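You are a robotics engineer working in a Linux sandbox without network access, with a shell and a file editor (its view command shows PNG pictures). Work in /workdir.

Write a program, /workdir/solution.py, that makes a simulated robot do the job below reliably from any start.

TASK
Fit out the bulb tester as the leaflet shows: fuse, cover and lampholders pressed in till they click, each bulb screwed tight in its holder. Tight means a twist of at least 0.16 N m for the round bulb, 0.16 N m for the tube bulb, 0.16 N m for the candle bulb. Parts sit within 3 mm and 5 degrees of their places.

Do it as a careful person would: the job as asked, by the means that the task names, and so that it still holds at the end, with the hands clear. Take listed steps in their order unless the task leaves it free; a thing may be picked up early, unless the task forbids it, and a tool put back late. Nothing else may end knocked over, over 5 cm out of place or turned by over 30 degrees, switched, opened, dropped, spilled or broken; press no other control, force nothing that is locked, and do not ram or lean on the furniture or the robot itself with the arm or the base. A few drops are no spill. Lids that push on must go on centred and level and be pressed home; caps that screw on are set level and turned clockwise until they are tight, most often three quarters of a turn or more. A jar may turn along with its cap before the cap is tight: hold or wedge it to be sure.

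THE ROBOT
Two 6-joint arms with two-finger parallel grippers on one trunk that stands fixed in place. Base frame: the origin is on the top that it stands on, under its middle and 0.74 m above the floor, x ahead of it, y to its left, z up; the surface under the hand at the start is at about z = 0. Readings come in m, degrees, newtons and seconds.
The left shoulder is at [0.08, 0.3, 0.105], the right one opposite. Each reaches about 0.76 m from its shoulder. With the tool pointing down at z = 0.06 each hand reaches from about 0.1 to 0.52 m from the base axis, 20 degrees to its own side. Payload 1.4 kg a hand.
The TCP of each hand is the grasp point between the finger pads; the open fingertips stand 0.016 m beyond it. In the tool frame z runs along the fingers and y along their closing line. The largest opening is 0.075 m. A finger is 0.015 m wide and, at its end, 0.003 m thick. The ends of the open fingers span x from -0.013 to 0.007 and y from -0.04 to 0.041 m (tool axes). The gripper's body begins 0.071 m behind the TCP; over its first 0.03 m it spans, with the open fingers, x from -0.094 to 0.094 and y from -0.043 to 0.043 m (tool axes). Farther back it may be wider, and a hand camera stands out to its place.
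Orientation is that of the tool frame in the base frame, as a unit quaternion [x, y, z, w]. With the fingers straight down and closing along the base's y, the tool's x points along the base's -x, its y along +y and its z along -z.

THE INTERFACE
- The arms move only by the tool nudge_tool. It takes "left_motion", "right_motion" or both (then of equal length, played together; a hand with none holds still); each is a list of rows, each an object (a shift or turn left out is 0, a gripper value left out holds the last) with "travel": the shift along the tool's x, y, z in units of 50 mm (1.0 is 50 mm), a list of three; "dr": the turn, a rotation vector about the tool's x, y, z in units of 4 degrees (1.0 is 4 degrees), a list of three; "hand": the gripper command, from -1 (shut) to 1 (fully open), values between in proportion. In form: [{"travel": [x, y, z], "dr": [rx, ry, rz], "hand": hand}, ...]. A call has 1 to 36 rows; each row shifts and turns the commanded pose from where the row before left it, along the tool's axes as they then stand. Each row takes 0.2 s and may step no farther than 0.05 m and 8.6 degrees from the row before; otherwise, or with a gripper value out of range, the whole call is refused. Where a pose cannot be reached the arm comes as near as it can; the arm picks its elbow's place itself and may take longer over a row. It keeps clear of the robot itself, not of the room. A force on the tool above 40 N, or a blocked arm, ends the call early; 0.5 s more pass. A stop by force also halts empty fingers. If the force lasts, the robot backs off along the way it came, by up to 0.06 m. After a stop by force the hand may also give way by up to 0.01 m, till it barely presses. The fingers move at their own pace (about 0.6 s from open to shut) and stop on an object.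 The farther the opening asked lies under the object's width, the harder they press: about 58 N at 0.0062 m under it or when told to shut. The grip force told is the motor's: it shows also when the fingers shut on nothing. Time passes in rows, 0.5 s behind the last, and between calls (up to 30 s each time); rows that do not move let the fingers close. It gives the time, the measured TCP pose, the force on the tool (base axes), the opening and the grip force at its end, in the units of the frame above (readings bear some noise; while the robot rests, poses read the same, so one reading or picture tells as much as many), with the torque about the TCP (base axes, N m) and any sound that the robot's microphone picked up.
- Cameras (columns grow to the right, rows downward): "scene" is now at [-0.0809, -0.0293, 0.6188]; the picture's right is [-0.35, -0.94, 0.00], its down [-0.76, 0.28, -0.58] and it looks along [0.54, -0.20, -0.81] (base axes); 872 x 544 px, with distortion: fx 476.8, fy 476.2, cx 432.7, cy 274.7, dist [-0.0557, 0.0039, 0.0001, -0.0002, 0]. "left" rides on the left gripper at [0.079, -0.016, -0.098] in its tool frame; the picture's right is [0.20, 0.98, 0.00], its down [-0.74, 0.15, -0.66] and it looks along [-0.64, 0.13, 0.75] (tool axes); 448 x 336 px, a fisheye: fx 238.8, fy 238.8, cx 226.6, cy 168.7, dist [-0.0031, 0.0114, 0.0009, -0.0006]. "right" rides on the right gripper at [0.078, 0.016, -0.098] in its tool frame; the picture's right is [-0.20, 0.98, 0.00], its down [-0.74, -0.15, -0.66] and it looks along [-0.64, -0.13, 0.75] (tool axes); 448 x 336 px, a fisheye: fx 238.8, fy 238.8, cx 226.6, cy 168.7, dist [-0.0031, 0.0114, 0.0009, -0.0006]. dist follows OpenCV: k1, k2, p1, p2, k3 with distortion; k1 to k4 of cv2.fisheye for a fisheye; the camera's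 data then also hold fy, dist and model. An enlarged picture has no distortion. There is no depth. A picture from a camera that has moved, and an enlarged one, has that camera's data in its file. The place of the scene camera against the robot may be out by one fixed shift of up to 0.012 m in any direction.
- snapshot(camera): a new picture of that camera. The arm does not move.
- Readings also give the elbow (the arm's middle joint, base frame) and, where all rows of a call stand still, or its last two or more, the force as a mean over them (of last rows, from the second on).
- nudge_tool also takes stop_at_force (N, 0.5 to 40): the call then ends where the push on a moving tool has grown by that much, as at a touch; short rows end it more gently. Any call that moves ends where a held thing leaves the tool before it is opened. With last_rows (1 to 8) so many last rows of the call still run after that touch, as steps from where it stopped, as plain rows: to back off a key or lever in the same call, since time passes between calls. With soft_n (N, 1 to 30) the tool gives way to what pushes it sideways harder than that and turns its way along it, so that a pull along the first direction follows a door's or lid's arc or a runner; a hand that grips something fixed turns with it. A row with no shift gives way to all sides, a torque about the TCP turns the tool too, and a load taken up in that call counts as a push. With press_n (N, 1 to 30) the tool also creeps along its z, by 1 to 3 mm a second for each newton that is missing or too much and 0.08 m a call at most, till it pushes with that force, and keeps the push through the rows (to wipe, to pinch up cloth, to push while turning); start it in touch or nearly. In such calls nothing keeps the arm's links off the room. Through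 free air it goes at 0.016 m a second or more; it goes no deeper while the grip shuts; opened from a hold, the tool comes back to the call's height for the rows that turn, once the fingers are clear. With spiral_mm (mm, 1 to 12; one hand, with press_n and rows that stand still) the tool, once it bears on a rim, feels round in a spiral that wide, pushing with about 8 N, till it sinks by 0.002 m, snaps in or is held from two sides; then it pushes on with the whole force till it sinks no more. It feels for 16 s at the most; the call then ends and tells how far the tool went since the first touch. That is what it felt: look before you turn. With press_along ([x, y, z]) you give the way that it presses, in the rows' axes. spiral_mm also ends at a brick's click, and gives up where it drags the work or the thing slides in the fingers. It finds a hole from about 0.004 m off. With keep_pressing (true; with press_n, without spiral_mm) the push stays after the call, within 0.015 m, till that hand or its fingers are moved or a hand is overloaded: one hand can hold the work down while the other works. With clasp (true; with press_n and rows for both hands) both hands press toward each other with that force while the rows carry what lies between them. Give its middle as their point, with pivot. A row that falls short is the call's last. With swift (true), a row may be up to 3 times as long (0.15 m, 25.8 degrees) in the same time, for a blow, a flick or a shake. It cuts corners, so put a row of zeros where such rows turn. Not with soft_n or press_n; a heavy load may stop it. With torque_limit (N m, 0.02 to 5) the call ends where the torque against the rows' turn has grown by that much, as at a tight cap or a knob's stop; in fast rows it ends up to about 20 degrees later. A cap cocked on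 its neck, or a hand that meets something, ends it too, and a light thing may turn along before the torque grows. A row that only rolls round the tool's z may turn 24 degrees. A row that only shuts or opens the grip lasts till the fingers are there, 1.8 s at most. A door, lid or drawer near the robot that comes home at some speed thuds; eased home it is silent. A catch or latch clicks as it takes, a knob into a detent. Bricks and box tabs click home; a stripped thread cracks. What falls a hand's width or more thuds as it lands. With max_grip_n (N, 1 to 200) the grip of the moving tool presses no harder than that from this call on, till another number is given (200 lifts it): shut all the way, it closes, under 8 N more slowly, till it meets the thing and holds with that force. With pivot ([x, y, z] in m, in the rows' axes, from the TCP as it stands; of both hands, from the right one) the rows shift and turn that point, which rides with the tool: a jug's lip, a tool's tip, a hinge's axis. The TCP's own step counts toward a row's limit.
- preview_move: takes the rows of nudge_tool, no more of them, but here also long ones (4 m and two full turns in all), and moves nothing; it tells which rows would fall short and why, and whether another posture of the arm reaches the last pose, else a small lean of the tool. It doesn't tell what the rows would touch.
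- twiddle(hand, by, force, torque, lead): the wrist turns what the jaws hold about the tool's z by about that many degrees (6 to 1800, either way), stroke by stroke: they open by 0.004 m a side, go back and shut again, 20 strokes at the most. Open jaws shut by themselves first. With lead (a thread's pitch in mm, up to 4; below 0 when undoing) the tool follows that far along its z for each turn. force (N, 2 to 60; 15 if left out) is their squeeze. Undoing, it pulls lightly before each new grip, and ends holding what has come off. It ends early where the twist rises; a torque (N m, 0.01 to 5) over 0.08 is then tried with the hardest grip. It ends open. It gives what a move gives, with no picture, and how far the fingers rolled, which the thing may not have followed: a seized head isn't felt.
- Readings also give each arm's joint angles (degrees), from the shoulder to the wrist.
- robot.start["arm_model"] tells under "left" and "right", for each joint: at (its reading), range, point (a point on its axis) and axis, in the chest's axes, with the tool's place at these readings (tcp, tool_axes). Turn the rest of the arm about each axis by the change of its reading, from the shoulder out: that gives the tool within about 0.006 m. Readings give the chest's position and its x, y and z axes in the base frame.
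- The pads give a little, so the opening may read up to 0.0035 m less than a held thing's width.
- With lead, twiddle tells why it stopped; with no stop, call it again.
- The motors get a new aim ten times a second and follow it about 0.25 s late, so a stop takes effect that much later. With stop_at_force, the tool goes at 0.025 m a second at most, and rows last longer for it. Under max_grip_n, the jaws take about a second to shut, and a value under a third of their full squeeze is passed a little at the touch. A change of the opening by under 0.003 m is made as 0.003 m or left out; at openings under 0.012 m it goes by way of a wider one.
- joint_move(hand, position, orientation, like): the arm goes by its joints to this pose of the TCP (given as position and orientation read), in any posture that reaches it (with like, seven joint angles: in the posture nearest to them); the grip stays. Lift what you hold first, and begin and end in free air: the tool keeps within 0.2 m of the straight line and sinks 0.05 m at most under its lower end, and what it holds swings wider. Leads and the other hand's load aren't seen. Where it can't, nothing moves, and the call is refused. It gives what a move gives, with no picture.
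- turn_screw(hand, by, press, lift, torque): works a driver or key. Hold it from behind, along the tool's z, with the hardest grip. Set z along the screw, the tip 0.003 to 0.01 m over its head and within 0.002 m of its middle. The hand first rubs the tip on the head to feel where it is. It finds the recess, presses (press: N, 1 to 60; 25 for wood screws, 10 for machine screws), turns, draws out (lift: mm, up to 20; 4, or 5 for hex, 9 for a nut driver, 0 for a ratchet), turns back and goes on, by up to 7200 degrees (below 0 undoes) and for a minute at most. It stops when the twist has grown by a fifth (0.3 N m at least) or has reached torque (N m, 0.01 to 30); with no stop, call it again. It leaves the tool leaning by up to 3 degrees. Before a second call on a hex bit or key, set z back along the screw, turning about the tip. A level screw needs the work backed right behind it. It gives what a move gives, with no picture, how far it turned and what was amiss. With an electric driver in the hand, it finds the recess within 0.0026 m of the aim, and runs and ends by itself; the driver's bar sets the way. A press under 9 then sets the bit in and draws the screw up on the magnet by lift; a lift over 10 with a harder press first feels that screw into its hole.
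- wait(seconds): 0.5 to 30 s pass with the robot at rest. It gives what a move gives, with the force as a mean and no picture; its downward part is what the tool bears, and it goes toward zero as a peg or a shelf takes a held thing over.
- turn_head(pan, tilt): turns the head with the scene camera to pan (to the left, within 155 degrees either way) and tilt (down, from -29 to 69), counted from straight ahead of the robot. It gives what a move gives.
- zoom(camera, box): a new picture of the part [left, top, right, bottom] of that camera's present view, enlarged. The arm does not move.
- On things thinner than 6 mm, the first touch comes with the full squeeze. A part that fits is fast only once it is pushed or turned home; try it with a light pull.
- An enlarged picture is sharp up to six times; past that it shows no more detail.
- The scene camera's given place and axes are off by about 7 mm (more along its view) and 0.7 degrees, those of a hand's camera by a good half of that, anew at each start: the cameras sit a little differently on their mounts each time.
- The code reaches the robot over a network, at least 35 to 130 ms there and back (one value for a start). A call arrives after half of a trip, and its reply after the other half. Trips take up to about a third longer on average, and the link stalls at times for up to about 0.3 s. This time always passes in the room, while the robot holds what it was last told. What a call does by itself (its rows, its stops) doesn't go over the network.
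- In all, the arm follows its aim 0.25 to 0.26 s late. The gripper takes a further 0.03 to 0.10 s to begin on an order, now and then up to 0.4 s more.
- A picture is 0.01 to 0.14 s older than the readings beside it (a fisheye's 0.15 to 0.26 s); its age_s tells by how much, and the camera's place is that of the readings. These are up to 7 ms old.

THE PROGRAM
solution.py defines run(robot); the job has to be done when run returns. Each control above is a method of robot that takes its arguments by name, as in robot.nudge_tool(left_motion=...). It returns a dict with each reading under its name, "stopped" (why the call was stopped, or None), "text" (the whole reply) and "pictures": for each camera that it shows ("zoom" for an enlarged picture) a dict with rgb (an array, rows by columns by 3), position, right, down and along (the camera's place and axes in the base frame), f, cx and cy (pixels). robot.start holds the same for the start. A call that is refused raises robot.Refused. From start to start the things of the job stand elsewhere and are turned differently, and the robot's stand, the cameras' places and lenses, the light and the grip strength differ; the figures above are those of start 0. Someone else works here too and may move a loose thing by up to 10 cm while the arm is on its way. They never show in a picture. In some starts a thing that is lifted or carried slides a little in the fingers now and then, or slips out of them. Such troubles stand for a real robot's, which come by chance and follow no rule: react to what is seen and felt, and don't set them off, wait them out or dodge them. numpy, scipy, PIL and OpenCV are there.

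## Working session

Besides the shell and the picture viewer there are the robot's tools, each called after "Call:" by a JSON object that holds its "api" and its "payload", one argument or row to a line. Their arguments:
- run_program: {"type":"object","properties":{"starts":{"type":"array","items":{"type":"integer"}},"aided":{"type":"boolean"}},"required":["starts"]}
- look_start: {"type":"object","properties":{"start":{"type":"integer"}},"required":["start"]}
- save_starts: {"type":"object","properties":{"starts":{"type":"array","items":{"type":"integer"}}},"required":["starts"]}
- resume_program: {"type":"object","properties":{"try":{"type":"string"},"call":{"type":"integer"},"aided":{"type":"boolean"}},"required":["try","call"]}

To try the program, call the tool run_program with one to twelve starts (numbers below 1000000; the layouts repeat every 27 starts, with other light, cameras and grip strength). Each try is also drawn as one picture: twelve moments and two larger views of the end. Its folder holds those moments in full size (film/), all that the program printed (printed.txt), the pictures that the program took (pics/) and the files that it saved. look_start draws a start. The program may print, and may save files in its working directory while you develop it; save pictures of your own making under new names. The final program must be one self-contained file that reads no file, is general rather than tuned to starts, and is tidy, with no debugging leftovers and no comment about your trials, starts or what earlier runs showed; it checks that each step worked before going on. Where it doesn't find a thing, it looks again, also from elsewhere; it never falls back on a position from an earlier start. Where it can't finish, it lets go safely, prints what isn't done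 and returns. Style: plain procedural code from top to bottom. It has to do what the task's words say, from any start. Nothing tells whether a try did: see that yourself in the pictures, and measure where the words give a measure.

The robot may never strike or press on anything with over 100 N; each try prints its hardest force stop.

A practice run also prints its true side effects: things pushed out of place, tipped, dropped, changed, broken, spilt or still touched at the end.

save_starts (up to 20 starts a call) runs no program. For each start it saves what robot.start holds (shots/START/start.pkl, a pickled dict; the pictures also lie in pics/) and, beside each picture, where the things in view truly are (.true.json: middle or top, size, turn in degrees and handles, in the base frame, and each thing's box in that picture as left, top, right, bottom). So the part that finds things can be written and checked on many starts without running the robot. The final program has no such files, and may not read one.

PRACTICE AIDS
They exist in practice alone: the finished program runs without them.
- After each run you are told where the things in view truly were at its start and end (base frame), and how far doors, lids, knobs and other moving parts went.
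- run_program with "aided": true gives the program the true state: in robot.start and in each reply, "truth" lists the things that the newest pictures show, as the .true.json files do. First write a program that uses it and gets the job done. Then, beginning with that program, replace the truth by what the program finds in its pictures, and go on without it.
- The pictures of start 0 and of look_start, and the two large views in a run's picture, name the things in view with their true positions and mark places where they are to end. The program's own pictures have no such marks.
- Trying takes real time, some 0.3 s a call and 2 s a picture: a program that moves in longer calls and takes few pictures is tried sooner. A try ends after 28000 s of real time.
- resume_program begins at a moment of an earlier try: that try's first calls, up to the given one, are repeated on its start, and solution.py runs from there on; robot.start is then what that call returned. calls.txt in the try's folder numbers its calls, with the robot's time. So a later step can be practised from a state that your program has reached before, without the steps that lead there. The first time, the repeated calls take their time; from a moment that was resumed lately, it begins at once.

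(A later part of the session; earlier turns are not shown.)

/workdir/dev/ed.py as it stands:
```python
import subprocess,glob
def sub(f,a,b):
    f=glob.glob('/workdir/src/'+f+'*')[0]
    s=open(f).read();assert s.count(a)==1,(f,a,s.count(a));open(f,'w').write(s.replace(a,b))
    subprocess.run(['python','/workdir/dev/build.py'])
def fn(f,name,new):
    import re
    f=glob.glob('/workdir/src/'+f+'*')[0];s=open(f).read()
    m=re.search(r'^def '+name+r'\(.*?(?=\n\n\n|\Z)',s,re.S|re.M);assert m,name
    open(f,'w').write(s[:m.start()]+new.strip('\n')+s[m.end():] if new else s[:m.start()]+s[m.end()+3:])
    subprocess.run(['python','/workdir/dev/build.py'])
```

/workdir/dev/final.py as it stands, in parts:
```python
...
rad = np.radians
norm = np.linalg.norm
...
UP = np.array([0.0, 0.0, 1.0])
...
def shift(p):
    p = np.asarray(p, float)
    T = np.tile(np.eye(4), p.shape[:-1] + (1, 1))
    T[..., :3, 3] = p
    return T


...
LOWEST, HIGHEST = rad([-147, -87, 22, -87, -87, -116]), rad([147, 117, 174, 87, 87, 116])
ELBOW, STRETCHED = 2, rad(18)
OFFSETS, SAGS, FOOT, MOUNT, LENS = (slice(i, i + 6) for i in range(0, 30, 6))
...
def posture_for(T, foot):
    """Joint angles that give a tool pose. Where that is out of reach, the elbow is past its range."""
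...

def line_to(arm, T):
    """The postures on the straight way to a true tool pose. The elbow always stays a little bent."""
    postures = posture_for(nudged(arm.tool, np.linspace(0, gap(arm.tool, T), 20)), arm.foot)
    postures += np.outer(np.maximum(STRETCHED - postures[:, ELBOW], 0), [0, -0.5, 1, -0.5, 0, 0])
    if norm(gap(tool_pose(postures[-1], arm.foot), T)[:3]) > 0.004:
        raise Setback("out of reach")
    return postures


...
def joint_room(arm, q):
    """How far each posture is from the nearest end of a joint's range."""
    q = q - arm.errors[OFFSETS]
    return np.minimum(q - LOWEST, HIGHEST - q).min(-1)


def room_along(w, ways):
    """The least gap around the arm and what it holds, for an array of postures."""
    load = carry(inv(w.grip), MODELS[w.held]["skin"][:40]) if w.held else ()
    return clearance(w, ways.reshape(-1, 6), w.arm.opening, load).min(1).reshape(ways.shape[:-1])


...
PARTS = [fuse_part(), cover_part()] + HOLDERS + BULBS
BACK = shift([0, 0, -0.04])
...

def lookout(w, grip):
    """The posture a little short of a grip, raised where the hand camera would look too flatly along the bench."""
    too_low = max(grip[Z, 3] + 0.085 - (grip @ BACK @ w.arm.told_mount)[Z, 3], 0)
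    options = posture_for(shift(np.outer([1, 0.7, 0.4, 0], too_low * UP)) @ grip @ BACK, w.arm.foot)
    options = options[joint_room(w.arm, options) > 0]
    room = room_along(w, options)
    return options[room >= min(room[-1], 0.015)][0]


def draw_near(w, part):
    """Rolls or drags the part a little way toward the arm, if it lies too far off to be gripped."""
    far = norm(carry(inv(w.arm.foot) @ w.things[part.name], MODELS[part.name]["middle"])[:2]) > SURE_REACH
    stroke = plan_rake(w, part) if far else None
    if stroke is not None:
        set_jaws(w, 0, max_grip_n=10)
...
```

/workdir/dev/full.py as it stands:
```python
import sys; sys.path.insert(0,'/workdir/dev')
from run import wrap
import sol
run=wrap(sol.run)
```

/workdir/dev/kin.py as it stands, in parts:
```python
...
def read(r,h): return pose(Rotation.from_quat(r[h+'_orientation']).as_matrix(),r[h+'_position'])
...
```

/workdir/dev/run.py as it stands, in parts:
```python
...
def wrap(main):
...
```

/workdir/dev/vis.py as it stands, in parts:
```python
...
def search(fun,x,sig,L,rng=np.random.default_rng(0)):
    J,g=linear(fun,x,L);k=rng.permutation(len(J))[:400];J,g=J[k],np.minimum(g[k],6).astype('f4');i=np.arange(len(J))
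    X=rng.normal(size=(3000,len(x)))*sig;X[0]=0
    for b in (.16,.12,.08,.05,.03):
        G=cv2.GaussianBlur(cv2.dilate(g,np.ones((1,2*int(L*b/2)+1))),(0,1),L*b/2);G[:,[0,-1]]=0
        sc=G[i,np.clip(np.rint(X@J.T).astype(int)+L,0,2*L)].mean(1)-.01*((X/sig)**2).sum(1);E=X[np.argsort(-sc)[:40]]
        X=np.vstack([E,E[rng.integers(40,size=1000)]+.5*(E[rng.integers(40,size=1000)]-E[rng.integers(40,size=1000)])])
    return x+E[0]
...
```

```bash
cd /workdir/dev; for d in ../runs/05[56]_*; do echo $d; grep "EXTRA tube" $d/notes.txt | cut -d']' -f2- | cut -c17-110; done
```

```text
../runs/055_start355
 [-10.   37.2  68.8  46.3  -0.    0. ] 68.8 69.2 0.975 196 [ 0.1 -2.1  0.   2.  -0.1 -3.7]
 [-9.9 40.7 61.6 49.8  0.1  0.2] 61.6 62.5 0.971 201 [ 0.  -1.8  0.5  2.4  1.9 -2.4]
 [-10.2  42.9  57.1  51.8  -0.3   0.1] 57 57.3 0.985 203 [ 0.2 -1.8  0.5  2.8  2.1 -2.4]
 [-10.   45.3  52.2  54.5  -0.    0.1] 52.1 52.1 0.981 204 [ 1.1 -0.9  0.8  1.8  1.8 -0.7]
 [-10.   48.1  46.6  57.5  -0.1   0.1] 46.5 47.5 0.991 218 [ 3.3 -0.2  1.5  1.9  1.5  0.8]
 [-9.9 49.4 43.9 58.8 -0.1  0.1] 43.8 44.4 0.982 214 [4.7 0.2 2.  0.8 3.  1.9]
 [-10.   51.3  40.8  60.2   0.1  -0. ] 40.8 40.4 0.972 212 [ 6.6  0.7  2.6 -0.1 -0.6  1.5]
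 [-10.   53.7  34.1  63.9  -0.1  -0.2] 34 35.2 0.982 216 [ 9.4  2.4  3.1  0.7 -1.2  3.7]
 [-10.   55.2  32.2  64.5   0.    0. ] 32.1 32.8 0.982 216 [9.7 2.6 2.6 1.  0.5 4.2]
 [-9.9 58.8 24.6 68.9  0.2 -0.1] 24.6 27.4 0.982 214 [14.7  5.1  4.9 -2.5 -0.4  5.8]
 [-10.   59.1  24.   69.2   0.2   0.1] 24 26.2 0.972 212 [14.5  4.9  4.9 -1.4 -0.4  6.7]
 [-10.   64.4  13.8  74.    0.   -0. ] 13.7 20.2 0.413 90 [18.7  1.9  6.1  1.2  0.9 -0.8]
 [-25.   36.   69.9  45.3 -20.1  70. ] 69.9 70.2 0.958 226 [ 0.2 -1.8 -0.3  1.1  1.7 -0.5]
 [-25.   40.6  61.9  49.3 -19.9  70.2] 61.8 62.4 0.936 220 [ 0.3 -1.8 -0.1  0.4  0.1 -1. ]
 [-25.   43.1  56.8  51.8 -20.   70.2] 56.8 56.9 0.924 218 [ 0.8 -1.7  0.2  1.3  1.1 -0.6]
 [-25.   45.1  52.5  54.2 -20.   70.1] 52.4 52 0.915 214 [ 0.7 -1.7  0.5  2.3  1.1 -0.2]
 [-25.   47.8  47.   57.3 -20.   69.8] 47 47.1 0.932 218 [ 1.2 -1.6  0.9  2.5  1.9 -0.4]
 [-24.9  49.4  43.7  59.  -20.1  69.8] 43.7 43.6 0.936 219 [ 3.2 -1.   1.8  1.8  0.3  0.1]
 [-24.9  52.4  37.7  62.1 -20.2  70.1] 37.7 39.7 0.919 215 [ 6.3  0.2  2.4  0.6 -0.1  1.2]
 [-25.   52.6  37.4  61.9 -19.8  70.2] 37.4 37.5 0.919 215 [7.  0.4 2.8 0.9 0.8 1.3]
 [-25.1  56.8  28.6  66.7 -20.1  70. ] 28.5 31.8 0.936 219 [11.2  3.   3.8  0.   0.1  3.4]
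 [-25.   57.1  28.4  66.6 -19.8  69.9] 28.3 30 0.906 212 [11.5  3.3  3.8  0.6  1.3  3. ]
 [-25.   59.1  23.6  69.1 -20.   69.9] 23.6 25.1 0.343 71 [19.7 -4.1  5.1 -0.6  0.3  1.3]
 [-25.   61.1  19.8  71.  -20.   70. ] 19.8 19.4 0.19 44 [ 7.2 -2.7 -1.1 -0.8  0.5  0.3]
../runs/056_start300
 [-10.   37.1  69.1  45.8  -0.2  -0.1] 68.9 68.9 0.974 184 [-2.1  1.8 -0.6 -1.5 -0.3 -0.4]
 [-10.1  40.4  62.3  49.2  -0.2  -0.2] 62.1 61.9 0.98 197 [-2.   1.2 -0.6 -0.6 -0.2 -1.7]
 [-9.9 42.9 57.  52.1  0.2 -0.1] 56.8 56 0.995 207 [-2.4  1.4 -0.2  0.1  0.3 -0.9]
 [-9.9 45.1 52.7 54.1  0.2 -0.2] 52.5 50.9 0.971 202 [-2.2  2.2  0.3  0.1  1.1 -1.6]
 [-10.   47.4  48.   56.6   0.1   0. ] 47.9 45.9 0.981 204 [-2.1  0.8 -0.2  1.   0.6 -3.2]
 [-10.1  49.4  43.7  58.9   0.1   0.1] 43.6 41.3 0.981 206 [-2.5  0.7  0.   1.1 -0.  -3. ]
 [-10.1  51.3  39.7  61.2   0.    0.1] 39.5 37.4 0.981 206 [-2.3  1.  -0.2  1.7  0.1 -2. ]
 [-10.   53.8  34.9  63.4  -0.    0.1] 34.7 33.3 0.986 206 [-1.6  1.2 -0.4  1.2  0.5 -2.1]
 [-10.   55.5  31.2  65.2  -0.1  -0.2] 31.1 30.2 0.986 207 [-2.2  1.4  0.8  0.9  0.3 -1.4]
 [-10.   57.6  27.2  67.2  -0.1  -0.2] 27 25.8 0.981 204 [-3.6  0.8  2.4  0.1 -0.8 -0.9]
 [-9.9 59.5 23.5 69.2  0.2  0.2] 23.3 22.1 0.971 200 [-5.   0.5  3.2 -1.2 -0.4 -1.5]
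 [-10.1  61.9  19.   71.5  -0.3  -0. ] 18.9 16.6 0.981 204 [-5.9 -0.7  4.9  0.4 -0.4 -2.5]
 [-25.1  37.   69.3  45.9 -20.3  69.9] 69.1 68.8 0.978 218 [-2.   0.2 -0.3  1.   0.9 -3.9]
 [-25.2  39.7  62.4  49.4 -20.3  69.9] 62.2 61.6 0.957 221 [-2.8  0.8  0.3  2.  -0.5 -4.5]
 [-25.   43.1  56.5  52.  -19.6  70.2] 56.4 55.6 0.94 218 [-1.9  2.2 -0.2  2.3  0.8 -3.3]
 [-25.   45.6  51.6  55.  -20.3  69.9] 51.4 50.9 0.944 219 [-2.   1.6 -0.1  1.8  1.3 -2.7]
 [-25.   47.3  48.2  56.3 -20.1  69.9] 48.1 46.9 0.936 218 [-1.8  1.7  0.1  3.9  0.5 -4.1]
 [-24.9  49.2  44.   58.9 -19.8  70. ] 43.8 42.2 0.949 222 [-1.4  2.2 -0.2  0.2  0.6 -2.4]
 [-24.9  51.5  39.4  61.2 -19.8  70. ] 39.2 38.1 0.949 222 [-1.2  2.2 -0.1  2.   0.7 -2.3]
 [-25.   53.1  36.4  62.5 -20.2  70. ] 36.2 34.3 0.953 222 [-1.5  1.6  0.1  2.6  0.2 -4. ]
 [-25.   55.3  31.9  64.9 -20.2  69.9] 31.8 29.6 0.957 223 [-1.3  1.6  0.1  2.4  1.7 -4.5]
 [-25.1  57.2  27.5  67.  -20.2  70. ] 27.3 24.5 0.957 223 [-1.6  1.6  1.1  2.3  0.1 -4.5]
 [-24.9  57.6  27.   67.3 -19.7  70. ] 26.8 20.5 0.961 222 [-2.1  1.8  1.2  3.4  1.1 -3.4]
 [-25.1  62.   21.4  71.7 -19.9  70.2] 21.2 14 0.97 224 [-3.4  1.1  3.5  1.2  0.  -5. ]
```

```bash
cd /workdir/dev; cat > c3.py <<'E'
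import glob,re,collections
import numpy as np
out=collections.defaultdict(list)
for d in sorted(glob.glob('/workdir/runs/0[2-5]*_start*')):
    r=int(d.split('/')[-1][:3]);s=int(d.split('start')[-1])
    if r<29: continue
    try: L=open(d+'/notes.txt').read().splitlines()
    except: continue
    first=set();q=None;looks=[]
    for i,l in enumerate(L):
        m=re.search(r'travel \[(.*?)\]',l)
        if m:q=np.array(m[1].split(),float)
        m=re.search(r'hand sees (\w+ \w+) \[(.*?)\]',l)
        if m: name=m[1];looks.append((round(q[2]),round(np.linalg.norm(np.array(m[2].split(),float)))))
        if '  jaws' in l and looks:
            if name not in first and min(q[2],looks[-1][0])<50:
                out[(s%27,name)].append(f"{s}:{looks[-1][0]}>{q[2]:.0f} e{looks[0][1]}"+(' MISS' if 'missed' in L[i+1] else ''))
            first.add(name);looks=[]
for k in sorted(out):print(k,' | '.join(out[k]))
E
python c3.py; sed -n 140,175p ../src/d_motion.py
```

```text
(1, 'tube bulb') 82:39>40 e4 | 109:46>52 e5
(3, 'tube bulb') 84:30>38 e2 | 111:34>40 e4 | 300:27>40 e4
(4, 'cartridge fuse') 4:36>46 e16 | 58:31>42 e18 MISS | 85:29>39 e15 | 328:30>52 e12 MISS | 355:26>40 e17 MISS
(5, 'brown lampholder') 5:48>45 e4 | 59:50>42 e4 | 113:53>48 e2
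(5, 'fuse cover') 5:39>34 e3 | 59:46>36 e3 | 113:43>37 e2
(6, 'tube bulb') 114:39>37 e2
(7, 'candle bulb') 7:42>30 e4
(7, 'cartridge fuse') 88:48>46 e1 | 88:50>49 e2
(7, 'round bulb') 7:47>40 e3
(7, 'tube bulb') 7:40>52 e2
(9, 'round bulb') 9:47>54 e3 | 63:48>54 e2 | 90:46>53 e1 | 117:46>54 e1
(10, 'tube bulb') 10:41>46 e2 | 64:41>50 e2 | 334:35>44 e2
(12, 'cartridge fuse') 12:41>40 e2 MISS | 12:39>39 e2 | 93:40>34 e4 MISS | 120:41>35 e1 | 147:39>38 e2 MISS | 147:42>33 e1 | 147:41>37 e3 | 93:41>38 e3
(13, 'round bulb') 13:34>45 e1 | 67:37>45 e1 | 364:35>43 e2
(13, 'tube bulb') 13:51>47 e2 | 67:48>46 e2 | 364:42>41 e3
(15, 'cartridge fuse') 96:47>40 e2 | 123:47>41 e2 | 96:45>39 e1 MISS
(15, 'round bulb') 123:40>33 e3 | 96:34>27 e6
(17, 'candle bulb') 17:30>43 e1 | 71:32>43 e2
(17, 'cartridge fuse') 71:48>55 e1
(18, 'candle bulb') 18:43>40 e6 | 72:51>41 e3
(19, 'cartridge fuse') 19:37>40 e3 | 100:37>38 e4 | 127:44>43 e3 | 100:39>38 e4
(19, 'tube bulb') 19:46>47 e2 | 127:35>45 e2 | 100:37>45 e3
(20, 'cartridge fuse') 20:41>48 e2 | 74:36>47 e1 | 128:37>47 e2
(20, 'round bulb') 20:48>46 e2 | 74:48>45 e1 | 128:48>43 e2
(21, 'cartridge fuse') 21:52>49 e2 | 156:55>49 e2
(21, 'round bulb') 21:40>37 e2 | 156:39>35 e3
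(22, 'cartridge fuse') 130:54>36 e5 | 157:41>36 e2
(23, 'round bulb') 23:45>42 e6
(23, 'tube bulb') 23:49>51 e3
(24, 'tube bulb') 24:42>49 e1 | 159:33>42 e7
(25, 'black lampholder') 25:36>43 e2
(25, 'cartridge fuse') 25:54>50 e1
(26, 'candle bulb') 26:44>41 e1 | 107:47>37 e1 | 134:47>40 e2 | 161:37>42 e1
(26, 'cartridge fuse') 26:43>48 e1 | 107:44>48 e1 | 134:47>45 e0 | 161:45>49 e1 | 323:45>45 e1
(26, 'round bulb') 26:45>45 e3 | 107:48>48 e2 | 161:47>45 e3
    """The gap, up to ROOM, between each ball and the nearest thing."""
    room = np.full(P.shape[:-1], ROOM)
    radii = radii + 0 * room
    for model, T in surroundings(w, skip):
        away = P - carry(T, model["middle"])
        near = np.einsum("...i,...i", away, away) < (model["reach"] + radii + ROOM) ** 2
        if near.any():
            room[near] = np.minimum(room[near], distance(model, carry(inv(T), P[near])) - radii[near]
                                    - model.get("margin", 0))
    others, sizes = arm_balls(w.idle.q, w.idle.foot, w.idle.opening)
    near = ((P > others.min(0) - 0.12) & (P < others.max(0) + 0.12)).all(-1)
    others, sizes = others[sizes > 0.01], sizes[sizes > 0.01] + 0.02
    room[near] = np.minimum(room[near], (cdist(P[near], others) - sizes).min(1) - radii[near])
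    return room


def own_room(arm, q, opening):
    """For each posture, how far the arm is from itself and from the rest of the robot."""
    P, radii = arm_balls(q, FEET[arm.side], opening)
    upper, hand = slice(len(ARM_BALLS[1])), slice(-len(hand_balls(0)), -2 * len(FINGER_BALLS))
    folded = norm(P[:, upper, None] - P[:, None, hand], axis=-1) - radii[upper, None] - radii[hand] - 0.006
    return np.minimum(folded.min((1, 2)), (barred_distance(P) - np.maximum(radii, 0.01))[:, 7:].min(1))


def clearance(w, q, opening, load=(), skip=()):
    """For each posture, the least gap around the arm, and that around the fingers and the points they carry.

    The arm has to clear the robot both as its control reads it and, by a margin, as it truly stands.
    """
    arm = w.arm
    P, radii = arm_balls(q, arm.foot, opening)
    truly = (barred_distance(carry(FEET[arm.side] @ inv(arm.foot), P)) - radii)[:, 7:-2 * len(FINGER_BALLS)]
    robot_room = np.minimum(truly.min(1) - 0.006, own_room(arm, q - arm.errors[OFFSETS], opening))
    P, radii = P[:, 3:], radii[3:]
    if len(load):
        P, radii = np.hstack([P, carry(tool_pose(q, arm.foot), load)]), np.r_[radii, np.zeros(len(load))]
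```

```bash
cd /workdir/dev; for f in $(grep -l "grip on the cartridge fuse missed" ../runs/0[2-5]*_start{12,93,147,96}/notes.txt); do echo == $f; grep -m1 -B16 "cartridge fuse missed" $f | grep -v "\] path\|inspect" | cut -d']' -f2- | cut -c1-140; done; sed -n 175,200p ../src/d_motion.py
```

```text
== ../runs/029_start12/notes.txt
]
 SAVED 76
 awkward cartridge fuse 2.9 [0.5] 38 at [-5.97  1.45  0.06] y up 0.029
 plan cartridge fuse stop 12 cost 6.9 2.4 0.249 tilts [42.26 27.65] [-1. -1.]
 travel [17.16 55.36 41.2  44.87 13.84 20.13] miss [ 1.61  1.18 -1.73] [-0.7  -0.51  0.56]
 hand sees cartridge fuse [-1.83  1.04 -1.33] [-0.19 -0.03  0.76]
 travel [17.57 54.47 52.66 33.6  14.25 18.59] miss [-1.69 -0.38  3.6 ] [0.25 0.14 0.03]
 travel [17.31 56.73 49.58 33.39 14.16 18.38] miss [-1.01 -1.53 -5.51] [0.01 1.09 0.07]
 travel [17.17 57.78 48.08 34.77 13.74 18.25] miss [-0.59 -0.91 -1.35] [ 0.06  0.1  -0.15]
 travel [16.38 63.78 39.9  36.04 13.33 17.9 ] miss [-2.85  0.49 -6.77] [-0.27  0.87  0.11]
 travel [16.47 64.17 39.34 35.84 13.5  17.64] miss [-4.74 -0.41 -6.8 ] [-0.08  1.26 -0.06]
 travel [16.42 63.61 40.61 34.96 13.25 17.55] miss [-4.24 -0.4  -6.28] [-0.25  1.36 -0.25]
 travel [16.57 63.8  39.89 37.31 13.39 17.95] miss [ 2.05 -0.07 -3.78] [ 0.11 -0.35 -0.  ]
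   jaws 0 0.5 None
 SETBACK fit_part the grip on the cartridge fuse missed
== ../runs/034_start93/notes.txt
 awkward cartridge fuse 4.63 [1.29] 37.8 at [-4.49  0.37  0.07] y up 0.0249
 plan cartridge fuse stop 51 cost 7.86 3.2 0.375 tilts [41.81 12.46] [-1. -1.]
 travel [18.4  55.99 39.76 45.21 16.13 21.32] miss [ 0.66 -2.65 -4.08] [-0.16  0.71  0.24]
 hand sees cartridge fuse [ 1.19 -4.08  0.48] [-0.43 -0.29 -1.6 ]
 travel [18.   56.58 47.99 37.87 16.71 21.37] miss [1.04 0.69 6.32] [ 0.28 -0.83 -0.55]
 travel [17.6  59.27 43.64 38.1  16.76 21.52] miss [-0.74 -0.34 -5.41] [-0.25  0.55 -0.01]
 travel [17.62 59.58 44.1  37.77 16.92 21.67] miss [-0.05  0.    0.03] [-0.09  0.19  0.18]
 travel [17.21 63.68 38.5  39.11 16.74 21.17] miss [-1.54  0.11 -0.01] [0.05 0.26 0.11]
 travel [17.08 63.64 39.01 39.21 16.49 21.2 ] miss [0.23 1.46 3.23] [ 0.03 -0.35  0.11]
 travel [17.21 63.65 38.45 39.68 16.57 21.17] miss [0.35 0.16 0.54] [ 0.08 -0.25 -0.  ]
 travel [17.09 66.95 33.21 40.9  16.5  21.12] miss [-0.86 -2.24 -3.76] [-0.16  0.4   0.04]
 travel [17.03 66.22 35.34 39.39 16.49 21.05] miss [-0.47 -1.42 -0.96] [-0.16  0.5   0.04]
 travel [16.89 66.64 34.42 40.39 16.35 20.65] miss [ 0.32  0.29 -0.32] [ 0.16 -0.03 -0.21]
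   jaws 0.4 0 None
 SETBACK fit_part the grip on the cartridge fuse missed
== ../runs/037_start147/notes.txt

]
 SAVED 84
 awkward cartridge fuse 4.16 [1.45] 37.8 at [-5.64  0.64  0.12] y up 0.0289
 plan cartridge fuse stop 54 cost 7.1 2.57 0.317 tilts [41.87 11.46] [-1. -1.]
 travel [17.83 56.64 39.06 46.27 15.61 21.16] miss [0.56 0.75 0.18] [-0.08 -0.23 -0.21]
 hand sees cartridge fuse [ 0.31 -2.34 -0.52] [0.36 0.06 2.14]
 travel [17.35 55.69 49.74 36.81 14.08 19.92] miss [ 0.85 -1.4   6.25] [ 0.05 -0.87  0.51]
 travel [16.69 57.45 47.   35.64 13.57 18.76] miss [-1.81  0.43 -7.56] [-0.22  0.99 -0.03]
 travel [16.71 58.06 47.57 35.56 13.48 18.8 ] miss [0.67 0.7  2.4 ] [ 0.03 -0.08 -0.08]
 travel [16.5  61.34 42.65 36.82 13.37 18.72] miss [-0.04 -0.64 -2.41] [-0.12  0.26 -0.01]
 travel [16.5  62.05 41.7  37.44 13.38 18.74] miss [-0.24 -0.64  0.15] [-0.02 -0.1   0.03]
 travel [16.14 64.86 38.27 37.78 13.24 18.53] miss [-0.49  0.52  0.18] [-0.07  0.13  0.14]
   jaws 0 11.6 None
 SETBACK fit_part the grip on the cartridge fuse missed
== ../runs/044_start96/notes.txt
 SAVED 74
 awkward cartridge fuse 4.13 [1.84] 10.1 at [ -2.72  -0.01 -17.97] y up -0.00335
 plan cartridge fuse stop 21 cost 6.61 2.14 0.687 tilts [35.51 35.51] [-1. -1.]
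 travel [-22.81  53.57  45.15  46.49  -0.27  -1.79] miss [ 0.04  0.03 -4.3 ] [0.44 0.2  0.3 ]
 hand sees cartridge fuse [-0.54 -0.55  0.27] [0.04 0.03 0.24]
 travel [-22.98  53.76  50.1   42.34  -0.95  -2.07] miss [ 1.12 -1.58  2.9 ] [-0.24 -0.53  0.08]
 travel [-22.99  56.82  46.27  42.11  -1.06  -2.41] miss [-1.23 -0.18 -3.84] [ 0.23  0.36 -0.24]
 travel [-23.04  57.    47.21  41.54  -1.14  -2.26] miss [ 0.22 -0.7   2.76] [-0.12 -0.09 -0.12]
 travel [-23.04  59.78  43.41  42.06  -1.11  -2.2 ] miss [-0.8   0.05 -2.49] [ 0.05  0.38 -0.05]
 travel [-23.05  59.68  43.85  41.72  -1.16  -2.31] miss [-0.6   0.05 -1.39] [ 0.08  0.37 -0.16]
 travel [-23.04  62.42  40.35  42.94  -1.    -2.17] miss [ 1.41 -0.26 -1.87] [-0.05 -0.09  0.04]
 travel [-23.04  62.99  39.23  43.65  -1.12  -2.27] miss [ 0.8  -0.37 -1.68] [-0.15 -0.22 -0.12]
   jaws 0 8.3 None
 SETBACK fit_part the grip on the cartridge fuse missed
        P, radii = np.hstack([P, carry(tool_pose(q, arm.foot), load)]), np.r_[radii, np.zeros(len(load))]
    room = np.minimum(room_at(w, P, radii, skip), P[..., Z] - radii)
    return np.c_[np.minimum(room[:, radii >= 0.01].min(1), 2 * robot_room), room[:, radii < 0.01].min(1)]


def joint_room(arm, q):
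    """How far each posture is from the nearest end of a joint's range."""
    q = q - arm.errors[OFFSETS]
    return np.minimum(q - LOWEST, HIGHEST - q).min(-1)


def room_along(w, ways):
    """The least gap around the arm and what it holds, for an array of postures."""
    load = carry(inv(w.grip), MODELS[w.held]["skin"][:40]) if w.held else ()
    return clearance(w, ways.reshape(-1, 6), w.arm.opening, load).min(1).reshape(ways.shape[:-1])


def within_range(arm, q):
    return np.clip(q, *(arm.errors[OFFSETS] + [LOWEST + rad(3), HIGHEST - rad(3)]))


def way_out(w, q, wanted):
    """A posture near q to which the room grows fastest."""
    best = q
    if room_along(w, q) < wanted:
        for size in (1, 0.5, 0.25):
```

```bash
cd /workdir/dev; cat > c4.py <<'E'
import glob,re,collections
import numpy as np
out=[]
for d in sorted(glob.glob('/workdir/runs/0[2-5]*_start*')):
    r=int(d.split('/')[-1][:3]);s=int(d.split('start')[-1])
    if r<33: continue
    try: L=open(d+'/notes.txt').read().splitlines()
    except: continue
    aw=None
    for i,l in enumerate(L):
        m=re.search(r'travel \[(.*?)\] miss \[(.*?)\]',l)
        if m:q=np.array(m[1].split(),float);miss=np.array(m[2].split(),float)
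        m=re.search(r'plan (\w+ \w+) .*tilts \[ *([\d.]+).*?\] \[ *(-?1)',l)
        if m:
            name=m[1];tilt=float(m[2])*int(m[3]);a=re.search(r'awkward.* at \[(.*?)\]',L[i-1]);aw=a and np.array(a[1].split(),float).round(1)
        m=re.search(r'  jaws (\S+)',l)
        if m and name=='cartridge fuse' and aw is not None and abs(tilt)>10 and q[2]<56:
            h=re.search(r'held \S+ \S+ \[(.*?)\]',' '.join(L[i+1:i+4]))
            out.append((s%27,s,r,round(tilt),round(q[2]),aw,'open',m[1],'missz',miss[2],h and np.array(h[1].split(),float).round(1)))
for o in sorted(out,key=lambda o:o[:3]):print(*o)
E
python c4.py
```

```text
4 58 33 -47 42 [-6.9  0.8 -0. ] open 0.4 missz 1.38 None
4 58 33 23 39 [-3.5  1.7 -0. ] open 36.7 missz 0.99 [1.1 0.  0.9]
4 85 34 29 39 [-4.3 -5.3 -0.2] open 37.1 missz 0.61 [2.2 0.  2.8]
4 85 34 -44 40 [-5.1 -2.6  0. ] open 0.5 missz -2.41 None
4 85 34 -36 37 [-4.2  0.9 -0.2] open 37.4 missz 0.04 [-2.3 -0.2  0.7]
4 328 49 -41 52 [-5.  -1.5  0.2] open 0 missz -0.5 None
4 328 49 24 38 [-3.9 -4.5 -0. ] open 36.9 missz -0.39 [ 0.1 -0.  -0.4]
4 355 49 -44 40 [-6.3 -0.6 -0. ] open 0 missz 0.47 None
4 355 49 -42 41 [-3.9  1.2 -0.2] open 37.4 missz -0.05 [-2.5 -0.2  1.6]
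7 88 34 -31 46 [-6.5  0.5 -0. ] open 36.7 missz 2.59 [-0.6 -0.1  0.2]
7 88 34 -33 49 [-6.3  1.2 -0. ] open 36.9 missz 2.04 [ 1.1 -0.1 -1.9]
7 88 44 -31 49 [-6.3 -0.3 -0. ] open 36.7 missz -0.83 [-0.6 -0.2 -0.3]
7 88 44 -32 52 [-6.3  1.7 -0. ] open 36.9 missz -0.41 [-1.1  0.1  0.3]
12 93 34 -42 34 [-4.5  0.4  0.1] open 0.4 missz -0.32 None
12 93 34 -50 33 [-4.7 -0.5  0.5] open 37.1 missz -2.48 [-0.8  0.1  0.7]
12 93 44 -42 38 [-6.2  2.   0.1] open 37.1 missz -0.58 [ 0.4 -0.  -1.2]
12 120 35 -42 35 [-5.9  2.2  0.1] open 37 missz 1.83 [-1.6 -0.1  1. ]
12 147 37 -42 38 [-5.6  0.6  0.1] open 0 missz 0.18 None
12 147 41 -47 33 [-5.2  1.  -0. ] open 37.8 missz -0.13 [-1.4 -0.4  1. ]
12 147 44 -42 37 [-5.8 -0.   0.2] open 37.1 missz -1.27 [-0.3  0.  -0.3]
12 147 44 -42 38 [-4.3  4.6 -0. ] open 37.1 missz -0.32 [-1.   0.2  1.1]
15 96 34 -36 40 [-3.1 -0.  17.8] open 9 missz -2.47 [-2.1 -0.2  1.2]
15 96 44 -36 39 [ -2.7  -0.  -18. ] open 0 missz -1.68 None
15 96 44 -40 44 [-3.8 -0.   0.1] open 9 missz -0.84 [-1.2 -0.3 -0.5]
15 123 35 -36 41 [-3.5  0.  17.8] open 9.1 missz -0.63 [-0.4 -0.1 -0. ]
19 100 34 -44 38 [-4.4 -0.9  5.1] open 8.5 missz -2.03 [ 1.9 -0.   3.7]
19 100 34 -38 41 [ -2.4  -0.  -17.8] open 8.7 missz -2.0 [-2.4  0.4  1.8]
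19 100 44 -46 38 [-4.1 -0.8  3.3] open 8.7 missz -3.48 [-1.2  0.4  0.2]
19 100 44 -45 42 [-3.  -0.3 18. ] open 8.5 missz -2.25 [-1.  -0.2  2.4]
19 127 35 -46 43 [-4.1 -0.9  5. ] open 8.7 missz -0.93 [ 0.  -0.1  2.5]
21 156 37 -41 49 [-3.2 -0.  15.3] open 8.5 missz -1.42 [-0.9 -0.1  0.3]
22 103 34 -22 52 [-0.4  0.1 -2.1] open 9 missz -0.86 [-0.7 -0.3 -0.4]
22 103 34 -33 48 [-3.3 -0.  19.9] open 9 missz -1.49 [-1.2  0.5  0.6]
22 130 35 -29 36 [ 1.4  0.5 16.4] open 8.8 missz -1.84 [-2.1 -0.2  2. ]
22 157 37 -25 36 [-2.2 -0.5 -4.1] open 9.1 missz -1.36 [-1.1 -1.2 -0.1]
25 160 44 -28 56 [-2.7 -0.  17.9] open 8.6 missz -0.68 [-0.8 -0.1  0.6]
26 107 34 -27 48 [-2.6  0.1  0. ] open 37.3 missz -0.96 [-2.7 -0.3  1.6]
26 134 35 -29 45 [-6.1  2.4  0. ] open 36.8 missz 1.23 [-2.6  0.2  0.6]
26 161 44 -29 49 [-6.2  1.1 -0. ] open 36.7 missz 0.91 [-1.7 -0.2  0.1]
26 323 49 -28 45 [-5.2  1.8 -0. ] open 36.8 missz 0.17 [-1.4 -0.1  0.8]
```

```bash
cd /workdir/dev; cat > e1.py <<'E'
from ed import *
sub('d','''def line_to(arm, T):''','''def with_elbow(postures, elbow):
    """The postures with the elbow at this angle and the hand turned as before."""
    return postures + np.outer(elbow - postures[:, ELBOW], [0, -0.5, 1, -0.5, 0, 0])


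def line_to(arm, T):''')
sub('d','''    postures += np.outer(np.maximum(STRETCHED - postures[:, ELBOW], 0), [0, -0.5, 1, -0.5, 0, 0])
''','''    postures = with_elbow(postures, np.maximum(postures[:, ELBOW], STRETCHED))
''')
sub('d','''    The arm has to clear the robot both as its control reads it and, by a margin, as it truly stands.
''','''    The arm has to clear the robot both as its control reads it and, by a margin, as it truly stands. The fingers may
    brush the bench.
''')
sub('d','''P[..., Z] - radii)
    return np.c_''','''P[..., Z] - radii + 0.002 * (radii < 0.01))
    return np.c_''')
fn('g','lookout','''def lookout(w, grip):
    """The posture a little short of a grip, raised where the hand camera would look too flatly along the bench.

    The error of a nearly straight arm changes fast with its bend, so it looks with the bend that it will grip with.
    """
    too_low = max(grip[Z, 3] + 0.085 - (grip @ BACK @ w.arm.told_mount)[Z, 3], 0)
    options = posture_for(shift(np.outer([1, 0.7, 0.4, 0], too_low * UP)) @ grip @ BACK, w.arm.foot)
    elbow = posture_for(grip, w.arm.foot)[ELBOW]
    bends = elbow if elbow < WELL_BENT else np.maximum(options[:, ELBOW], WELL_BENT)
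    options = np.vstack([with_elbow(options, bends), options])
    options = options[joint_room(w.arm, options) > 0]
    room = room_along(w, options)
    return options[room >= min(room[-1], 0.015)][0]
''')
sub('c','ELBOW, STRETCHED = 2, rad(18)','ELBOW, STRETCHED, WELL_BENT = 2, rad(18), rad(52)')
E
python e1.py; awk 'length>120' final.py; grep -n "def lookout" -A18 final.py | tail -5; cat > fz.py <<'E'
import sys; sys.path.insert(0,'/workdir/dev')
from run import wrap
import sol
sol.PARTS[:]=sol.PARTS[:1]
run=wrap(sol.run)
E
cp full.py ../solution.py; python -c "
print([ (l,[s for s in range(383,520) if s%27==l]) for l in (4,12,15,7,19,26,5,22)])"
```

```text
1529-
1530-def draw_near(w, part):
1531-    """Rolls or drags the part a little way toward the arm, if it lies too far off to be gripped."""
1532-    far = norm(carry(inv(w.arm.foot) @ w.things[part.name], MODELS[part.name]["middle"])[:2]) > SURE_REACH
1533-    stroke = plan_rake(w, part) if far else None
[(4, [409, 436, 463, 490, 517]), (12, [390, 417, 444, 471, 498]), (15, [393, 420, 447, 474, 501]), (7, [385, 412, 439, 466, 493]), (19, [397, 424, 451, 478, 505]), (26, [404, 431, 458, 485, 512]), (5, [383, 410, 437, 464, 491, 518]), (22, [400, 427, 454, 481, 508])]
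```

```bash
cd /workdir/dev; cp fz.py ../solution.py
```

```text
(no output)
```

Call:
{"api": "run_program", "payload": {
  "starts": [58,328,355,166,12,93,147,390,96,100],
  "aided": true
}}

```text
start 58: the program ran to its end; ended at 212 s after 132 calls; force stops 0; side effects: none; picture: runs/057_start58/film.png
truly, at the start (base frame, m): white lampholder middle [0.095, -0.074, 0.022], turned -116.0 degrees; round bulb middle [0.337, -0.249, 0.019], turned 110.0 degrees; black lampholder middle [0.202, 0.071, 0.022], turned -98.0 degrees; tube bulb middle [0.612, -0.426, 0.014], turned -144.0 degrees; brown lampholder middle [0.176, -0.195, 0.015], turned -12.0 degrees; candle bulb middle [0.381, -0.359, 0.017], turned 35.0 degrees; cartridge fuse middle [0.638, -0.317, 0.005], turned 29.0 degrees; fuse cover middle [0.315, -0.166, 0.014], turned -23.0 degrees; leaflet middle [0.54, 0.203, 0.133], turned -52.0 degrees; bulb block middle [0.509, -0.396, 0.012], turned -45.0 degrees; fuse cradle middle [0.566, -0.325, 0.012], turned -45.0 degrees
truly, at the end (base frame, m): white lampholder middle [0.095, -0.074, 0.022], turned -116.0 degrees; round bulb middle [0.337, -0.249, 0.019], turned 110.0 degrees; black lampholder middle [0.202, 0.071, 0.022], turned -98.0 degrees; tube bulb middle [0.612, -0.426, 0.014], turned -144.0 degrees; brown lampholder middle [0.176, -0.195, 0.015], turned -12.0 degrees; candle bulb middle [0.381, -0.359, 0.017], turned 35.0 degrees; cartridge fuse middle [0.467, -0.198, 0.052], turned 135.0 degrees; fuse cover middle [0.315, -0.166, 0.014], turned -23.0 degrees
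The tester is fitted out.

start 328: the program ran to its end; ended at 229 s after 138 calls; force stops 0; side effects: none; picture: runs/057_start328/film.png
truly, at the start (base frame, m): white lampholder middle [0.095, -0.074, 0.022], turned -116.0 degrees; round bulb middle [0.337, -0.249, 0.019], turned 110.0 degrees; black lampholder middle [0.202, 0.071, 0.022], turned -98.0 degrees; tube bulb middle [0.612, -0.426, 0.014], turned -144.0 degrees; brown lampholder middle [0.176, -0.195, 0.015], turned -12.0 degrees; candle bulb middle [0.381, -0.359, 0.017], turned 35.0 degrees; cartridge fuse middle [0.638, -0.317, 0.005], turned 29.0 degrees; fuse cover middle [0.315, -0.166, 0.014], turned -23.0 degrees; leaflet middle [0.54, 0.203, 0.133], turned -52.0 degrees; bulb block middle [0.509, -0.396, 0.012], turned -45.0 degrees; fuse cradle middle [0.566, -0.325, 0.012], turned -45.0 degrees
truly, at the end (base frame, m): white lampholder middle [0.095, -0.074, 0.022], turned -116.0 degrees; round bulb middle [0.337, -0.249, 0.019], turned 110.0 degrees; black lampholder middle [0.202, 0.071, 0.022], turned -98.0 degrees; tube bulb middle [0.612, -0.426, 0.014], turned -144.0 degrees; brown lampholder middle [0.176, -0.195, 0.015], turned -12.0 degrees; candle bulb middle [0.381, -0.359, 0.017], turned 35.0 degrees; cartridge fuse middle [0.467, -0.198, 0.052], turned 135.0 degrees; fuse cover middle [0.315, -0.166, 0.014], turned -23.0 degrees
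The tester is fitted out.

start 355: the program ran to its end; ended at 223 s after 130 calls; force stops 0; side effects: none; picture: runs/057_start355/film.png
truly, at the start (base frame, m): white lampholder middle [0.095, -0.074, 0.022], turned -116.0 degrees; round bulb middle [0.337, -0.249, 0.019], turned 110.0 degrees; black lampholder middle [0.202, 0.071, 0.022], turned -98.0 degrees; tube bulb middle [0.612, -0.426, 0.014], turned -144.0 degrees; brown lampholder middle [0.176, -0.195, 0.015], turned -12.0 degrees; candle bulb middle [0.381, -0.359, 0.017], turned 35.0 degrees; cartridge fuse middle [0.638, -0.317, 0.005], turned 29.0 degrees; fuse cover middle [0.315, -0.166, 0.014], turned -23.0 degrees; leaflet middle [0.54, 0.203, 0.133], turned -52.0 degrees; bulb block middle [0.509, -0.396, 0.012], turned -45.0 degrees; fuse cradle middle [0.566, -0.325, 0.012], turned -45.0 degrees
truly, at the end (base frame, m): white lampholder middle [0.095, -0.074, 0.022], turned -116.0 degrees; round bulb middle [0.337, -0.249, 0.019], turned 110.0 degrees; black lampholder middle [0.202, 0.071, 0.022], turned -98.0 degrees; tube bulb middle [0.612, -0.426, 0.014], turned -144.0 degrees; brown lampholder middle [0.176, -0.195, 0.015], turned -12.0 degrees; candle bulb middle [0.381, -0.359, 0.017], turned 35.0 degrees; cartridge fuse middle [0.467, -0.198, 0.052], turned -45.0 degrees; fuse cover middle [0.315, -0.166, 0.014], turned -23.0 degrees
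The tester is fitted out.

start 166: the program ran to its end; ended at 219 s after 133 calls; force stops 0; side effects: none; picture: runs/057_start166/film.png
truly, at the start (base frame, m): white lampholder middle [0.095, -0.074, 0.022], turned -116.0 degrees; round bulb middle [0.337, -0.249, 0.019], turned 110.0 degrees; black lampholder middle [0.202, 0.071, 0.022], turned -98.0 degrees; tube bulb middle [0.612, -0.426, 0.014], turned -144.0 degrees; brown lampholder middle [0.176, -0.195, 0.015], turned -12.0 degrees; candle bulb middle [0.381, -0.359, 0.017], turned 35.0 degrees; cartridge fuse middle [0.638, -0.317, 0.005], turned 29.0 degrees; fuse cover middle [0.315, -0.166, 0.014], turned -23.0 degrees; leaflet middle [0.54, 0.203, 0.133], turned -52.0 degrees; bulb block middle [0.509, -0.396, 0.012], turned -45.0 degrees; fuse cradle middle [0.566, -0.325, 0.012], turned -45.0 degrees
truly, at the end (base frame, m): white lampholder middle [0.095, -0.074, 0.022], turned -116.0 degrees; round bulb middle [0.337, -0.249, 0.019], turned 110.0 degrees; black lampholder middle [0.202, 0.071, 0.022], turned -98.0 degrees; tube bulb middle [0.612, -0.426, 0.014], turned -144.0 degrees; brown lampholder middle [0.176, -0.195, 0.015], turned -12.0 degrees; candle bulb middle [0.381, -0.359, 0.017], turned 35.0 degrees; cartridge fuse middle [0.467, -0.198, 0.052], turned -45.0 degrees; fuse cover middle [0.315, -0.166, 0.014], turned -23.0 degrees
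The tester is fitted out.

start 12: the program ran to its end; ended at 231 s after 138 calls; force stops 0; side effects: none; picture: runs/057_start12/film.png
truly, at the start (base frame, m): white lampholder middle [0.233, -0.331, 0.022], turned 29.0 degrees; round bulb middle [0.471, -0.212, 0.019], turned -82.0 degrees; black lampholder middle [0.241, -0.241, 0.022], turned -5.0 degrees; tube bulb middle [0.398, -0.288, 0.014], turned -70.0 degrees; brown lampholder middle [0.067, -0.145, 0.015], turned -18.0 degrees; candle bulb middle [0.585, -0.286, 0.017], turned -100.0 degrees; cartridge fuse middle [0.681, -0.137, 0.005], turned -99.0 degrees; leaflet middle [0.402, 0.154, 0.133], turned 13.0 degrees; bulb block middle [0.64, -0.22, 0.012], turned 0.0 degrees; fuse cradle middle [0.63, -0.13, 0.012], turned 0.0 degrees
truly, at the end (base frame, m): white lampholder middle [0.233, -0.331, 0.022], turned 29.0 degrees; round bulb middle [0.471, -0.212, 0.019], turned -82.0 degrees; black lampholder middle [0.241, -0.241, 0.022], turned -5.0 degrees; tube bulb middle [0.398, -0.288, 0.014], turned -70.0 degrees; brown lampholder middle [0.067, -0.145, 0.015], turned -18.0 degrees; candle bulb middle [0.585, -0.286, 0.017], turned -100.0 degrees; cartridge fuse middle [0.47, -0.11, 0.052], turned 0.0 degrees; fuse cover middle [0.151, -0.366, 0.014], turned -153.0 degrees
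The tester is fitted out.

start 93: the program ran to its end; ended at 226 s after 133 calls; force stops 0; side effects: none; picture: runs/057_start93/film.png
truly, at the start (base frame, m): white lampholder middle [0.233, -0.331, 0.022], turned 29.0 degrees; round bulb middle [0.471, -0.212, 0.019], turned -82.0 degrees; black lampholder middle [0.241, -0.241, 0.022], turned -5.0 degrees; tube bulb middle [0.398, -0.288, 0.014], turned -70.0 degrees; brown lampholder middle [0.067, -0.145, 0.015], turned -18.0 degrees; candle bulb middle [0.585, -0.286, 0.017], turned -100.0 degrees; cartridge fuse middle [0.681, -0.137, 0.005], turned -99.0 degrees; leaflet middle [0.402, 0.154, 0.133], turned 13.0 degrees; bulb block middle [0.64, -0.22, 0.012], turned 0.0 degrees; fuse cradle middle [0.63, -0.13, 0.012], turned 0.0 degrees
truly, at the end (base frame, m): white lampholder middle [0.233, -0.331, 0.022], turned 29.0 degrees; round bulb middle [0.471, -0.212, 0.019], turned -82.0 degrees; black lampholder middle [0.241, -0.241, 0.022], turned -5.0 degrees; tube bulb middle [0.398, -0.288, 0.014], turned -70.0 degrees; brown lampholder middle [0.067, -0.145, 0.015], turned -18.0 degrees; candle bulb middle [0.585, -0.286, 0.017], turned -100.0 degrees; cartridge fuse middle [0.47, -0.11, 0.052], turned 0.0 degrees; fuse cover middle [0.151, -0.366, 0.014], turned -153.0 degrees
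The tester is fitted out.

start 147: the program ran to its end; ended at 224 s after 127 calls; force stops 0; side effects: none; picture: runs/057_start147/film.png
truly, at the start (base frame, m): white lampholder middle [0.233, -0.331, 0.022], turned 29.0 degrees; round bulb middle [0.471, -0.212, 0.019], turned -82.0 degrees; black lampholder middle [0.241, -0.241, 0.022], turned -5.0 degrees; tube bulb middle [0.398, -0.288, 0.014], turned -70.0 degrees; brown lampholder middle [0.067, -0.145, 0.015], turned -18.0 degrees; candle bulb middle [0.585, -0.286, 0.017], turned -100.0 degrees; cartridge fuse middle [0.681, -0.137, 0.005], turned -99.0 degrees; leaflet middle [0.402, 0.154, 0.133], turned 13.0 degrees; bulb block middle [0.64, -0.22, 0.012], turned 0.0 degrees; fuse cradle middle [0.63, -0.13, 0.012], turned 0.0 degrees
truly, at the end (base frame, m): white lampholder middle [0.233, -0.331, 0.022], turned 29.0 degrees; round bulb middle [0.471, -0.212, 0.019], turned -82.0 degrees; black lampholder middle [0.241, -0.241, 0.022], turned -5.0 degrees; tube bulb middle [0.398, -0.288, 0.014], turned -70.0 degrees; brown lampholder middle [0.067, -0.145, 0.015], turned -18.0 degrees; candle bulb middle [0.585, -0.286, 0.017], turned -100.0 degrees; cartridge fuse middle [0.47, -0.11, 0.052], turned -180.0 degrees; fuse cover middle [0.151, -0.366, 0.014], turned -153.0 degrees
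The tester is fitted out.

start 390: the program ran to its end; ended at 218 s after 129 calls; force stops 0; side effects: none; picture: runs/057_start390/film.png
truly, at the start (base frame, m): white lampholder middle [0.233, -0.331, 0.022], turned 29.0 degrees; round bulb middle [0.471, -0.212, 0.019], turned -82.0 degrees; black lampholder middle [0.241, -0.241, 0.022], turned -5.0 degrees; tube bulb middle [0.398, -0.288, 0.014], turned -70.0 degrees; brown lampholder middle [0.067, -0.145, 0.015], turned -18.0 degrees; candle bulb middle [0.585, -0.286, 0.017], turned -100.0 degrees; cartridge fuse middle [0.681, -0.137, 0.005], turned -99.0 degrees; leaflet middle [0.402, 0.154, 0.133], turned 13.0 degrees; bulb block middle [0.64, -0.22, 0.012], turned 0.0 degrees; fuse cradle middle [0.63, -0.13, 0.012], turned 0.0 degrees
truly, at the end (base frame, m): white lampholder middle [0.233, -0.331, 0.022], turned 29.0 degrees; round bulb middle [0.471, -0.212, 0.019], turned -82.0 degrees; black lampholder middle [0.241, -0.241, 0.022], turned -5.0 degrees; tube bulb middle [0.398, -0.288, 0.014], turned -70.0 degrees; brown lampholder middle [0.067, -0.145, 0.015], turned -18.0 degrees; candle bulb middle [0.585, -0.286, 0.017], turned -100.0 degrees; cartridge fuse middle [0.47, -0.11, 0.052], turned 0.0 degrees; fuse cover middle [0.151, -0.366, 0.014], turned -153.0 degrees
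The tester is fitted out.

start 96: the program ran to its end; ended at 218 s after 128 calls; force stops 0; side effects: none; picture: runs/057_start96/film.png
truly, at the start (base frame, m): white lampholder middle [0.297, -0.2, 0.022], turned -56.0 degrees; round bulb middle [0.765, -0.378, 0.019], turned -127.0 degrees; black lampholder middle [0.205, -0.031, 0.022], turned -102.0 degrees; tube bulb middle [0.371, -0.276, 0.014], turned 82.0 degrees; brown lampholder middle [0.476, 0.02, 0.015], turned -50.0 degrees; candle bulb middle [0.246, -0.283, 0.017], turned 171.0 degrees; cartridge fuse middle [0.657, -0.525, 0.005], turned 160.0 degrees; fuse cover middle [0.133, -0.113, 0.014], turned -131.0 degrees; bulb block middle [0.544, -0.431, 0.012], turned -45.0 degrees; fuse cradle middle [0.601, -0.361, 0.012], turned -45.0 degrees; leaflet middle [0.698, 0.056, 0.133], turned -48.0 degrees
truly, at the end (base frame, m): white lampholder middle [0.297, -0.2, 0.022], turned -56.0 degrees; round bulb middle [0.765, -0.378, 0.019], turned -127.0 degrees; black lampholder middle [0.205, -0.031, 0.022], turned -102.0 degrees; tube bulb middle [0.371, -0.276, 0.014], turned 82.0 degrees; brown lampholder middle [0.476, 0.02, 0.015], turned -50.0 degrees; candle bulb middle [0.246, -0.283, 0.017], turned 171.0 degrees; cartridge fuse middle [0.502, -0.233, 0.052], turned 135.0 degrees; fuse cover middle [0.133, -0.113, 0.014], turned -131.0 degrees
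The tester is fitted out.

start 100: the program ran to its end; ended at 249 s after 135 calls; force stops 0; side effects: none; picture: runs/057_start100/film.png
truly, at the start (base frame, m): white lampholder middle [0.205, -0.335, 0.022], turned 46.0 degrees; round bulb middle [0.378, -0.281, 0.04], turned -81.0 degrees; black lampholder middle [0.139, 0.19, 0.022], turned -84.0 degrees; tube bulb middle [0.562, -0.26, 0.014], turned 32.0 degrees; brown lampholder middle [0.179, -0.177, 0.015], turned 132.0 degrees; candle bulb middle [0.424, -0.341, 0.017], turned -110.0 degrees; cartridge fuse middle [0.701, -0.311, 0.005], turned -140.0 degrees; fuse cover middle [0.044, -0.079, 0.014], turned 40.0 degrees; bulb block middle [0.509, -0.467, 0.012], turned -45.0 degrees; fuse cradle middle [0.668, -0.349, 0.012], turned -7.0 degrees; leaflet middle [0.577, -0.028, 0.133], turned -35.0 degrees
truly, at the end (base frame, m): white lampholder middle [0.205, -0.335, 0.022], turned 46.0 degrees; round bulb middle [0.378, -0.281, 0.04], turned -81.0 degrees; black lampholder middle [0.139, 0.19, 0.022], turned -84.0 degrees; tube bulb middle [0.562, -0.26, 0.014], turned 32.0 degrees; brown lampholder middle [0.179, -0.177, 0.015], turned 132.0 degrees; candle bulb middle [0.424, -0.341, 0.017], turned -110.0 degrees; cartridge fuse middle [0.467, -0.269, 0.052], turned 135.0 degrees; fuse cover middle [0.044, -0.079, 0.014], turned 40.0 degrees
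The tester is fitted out.
```

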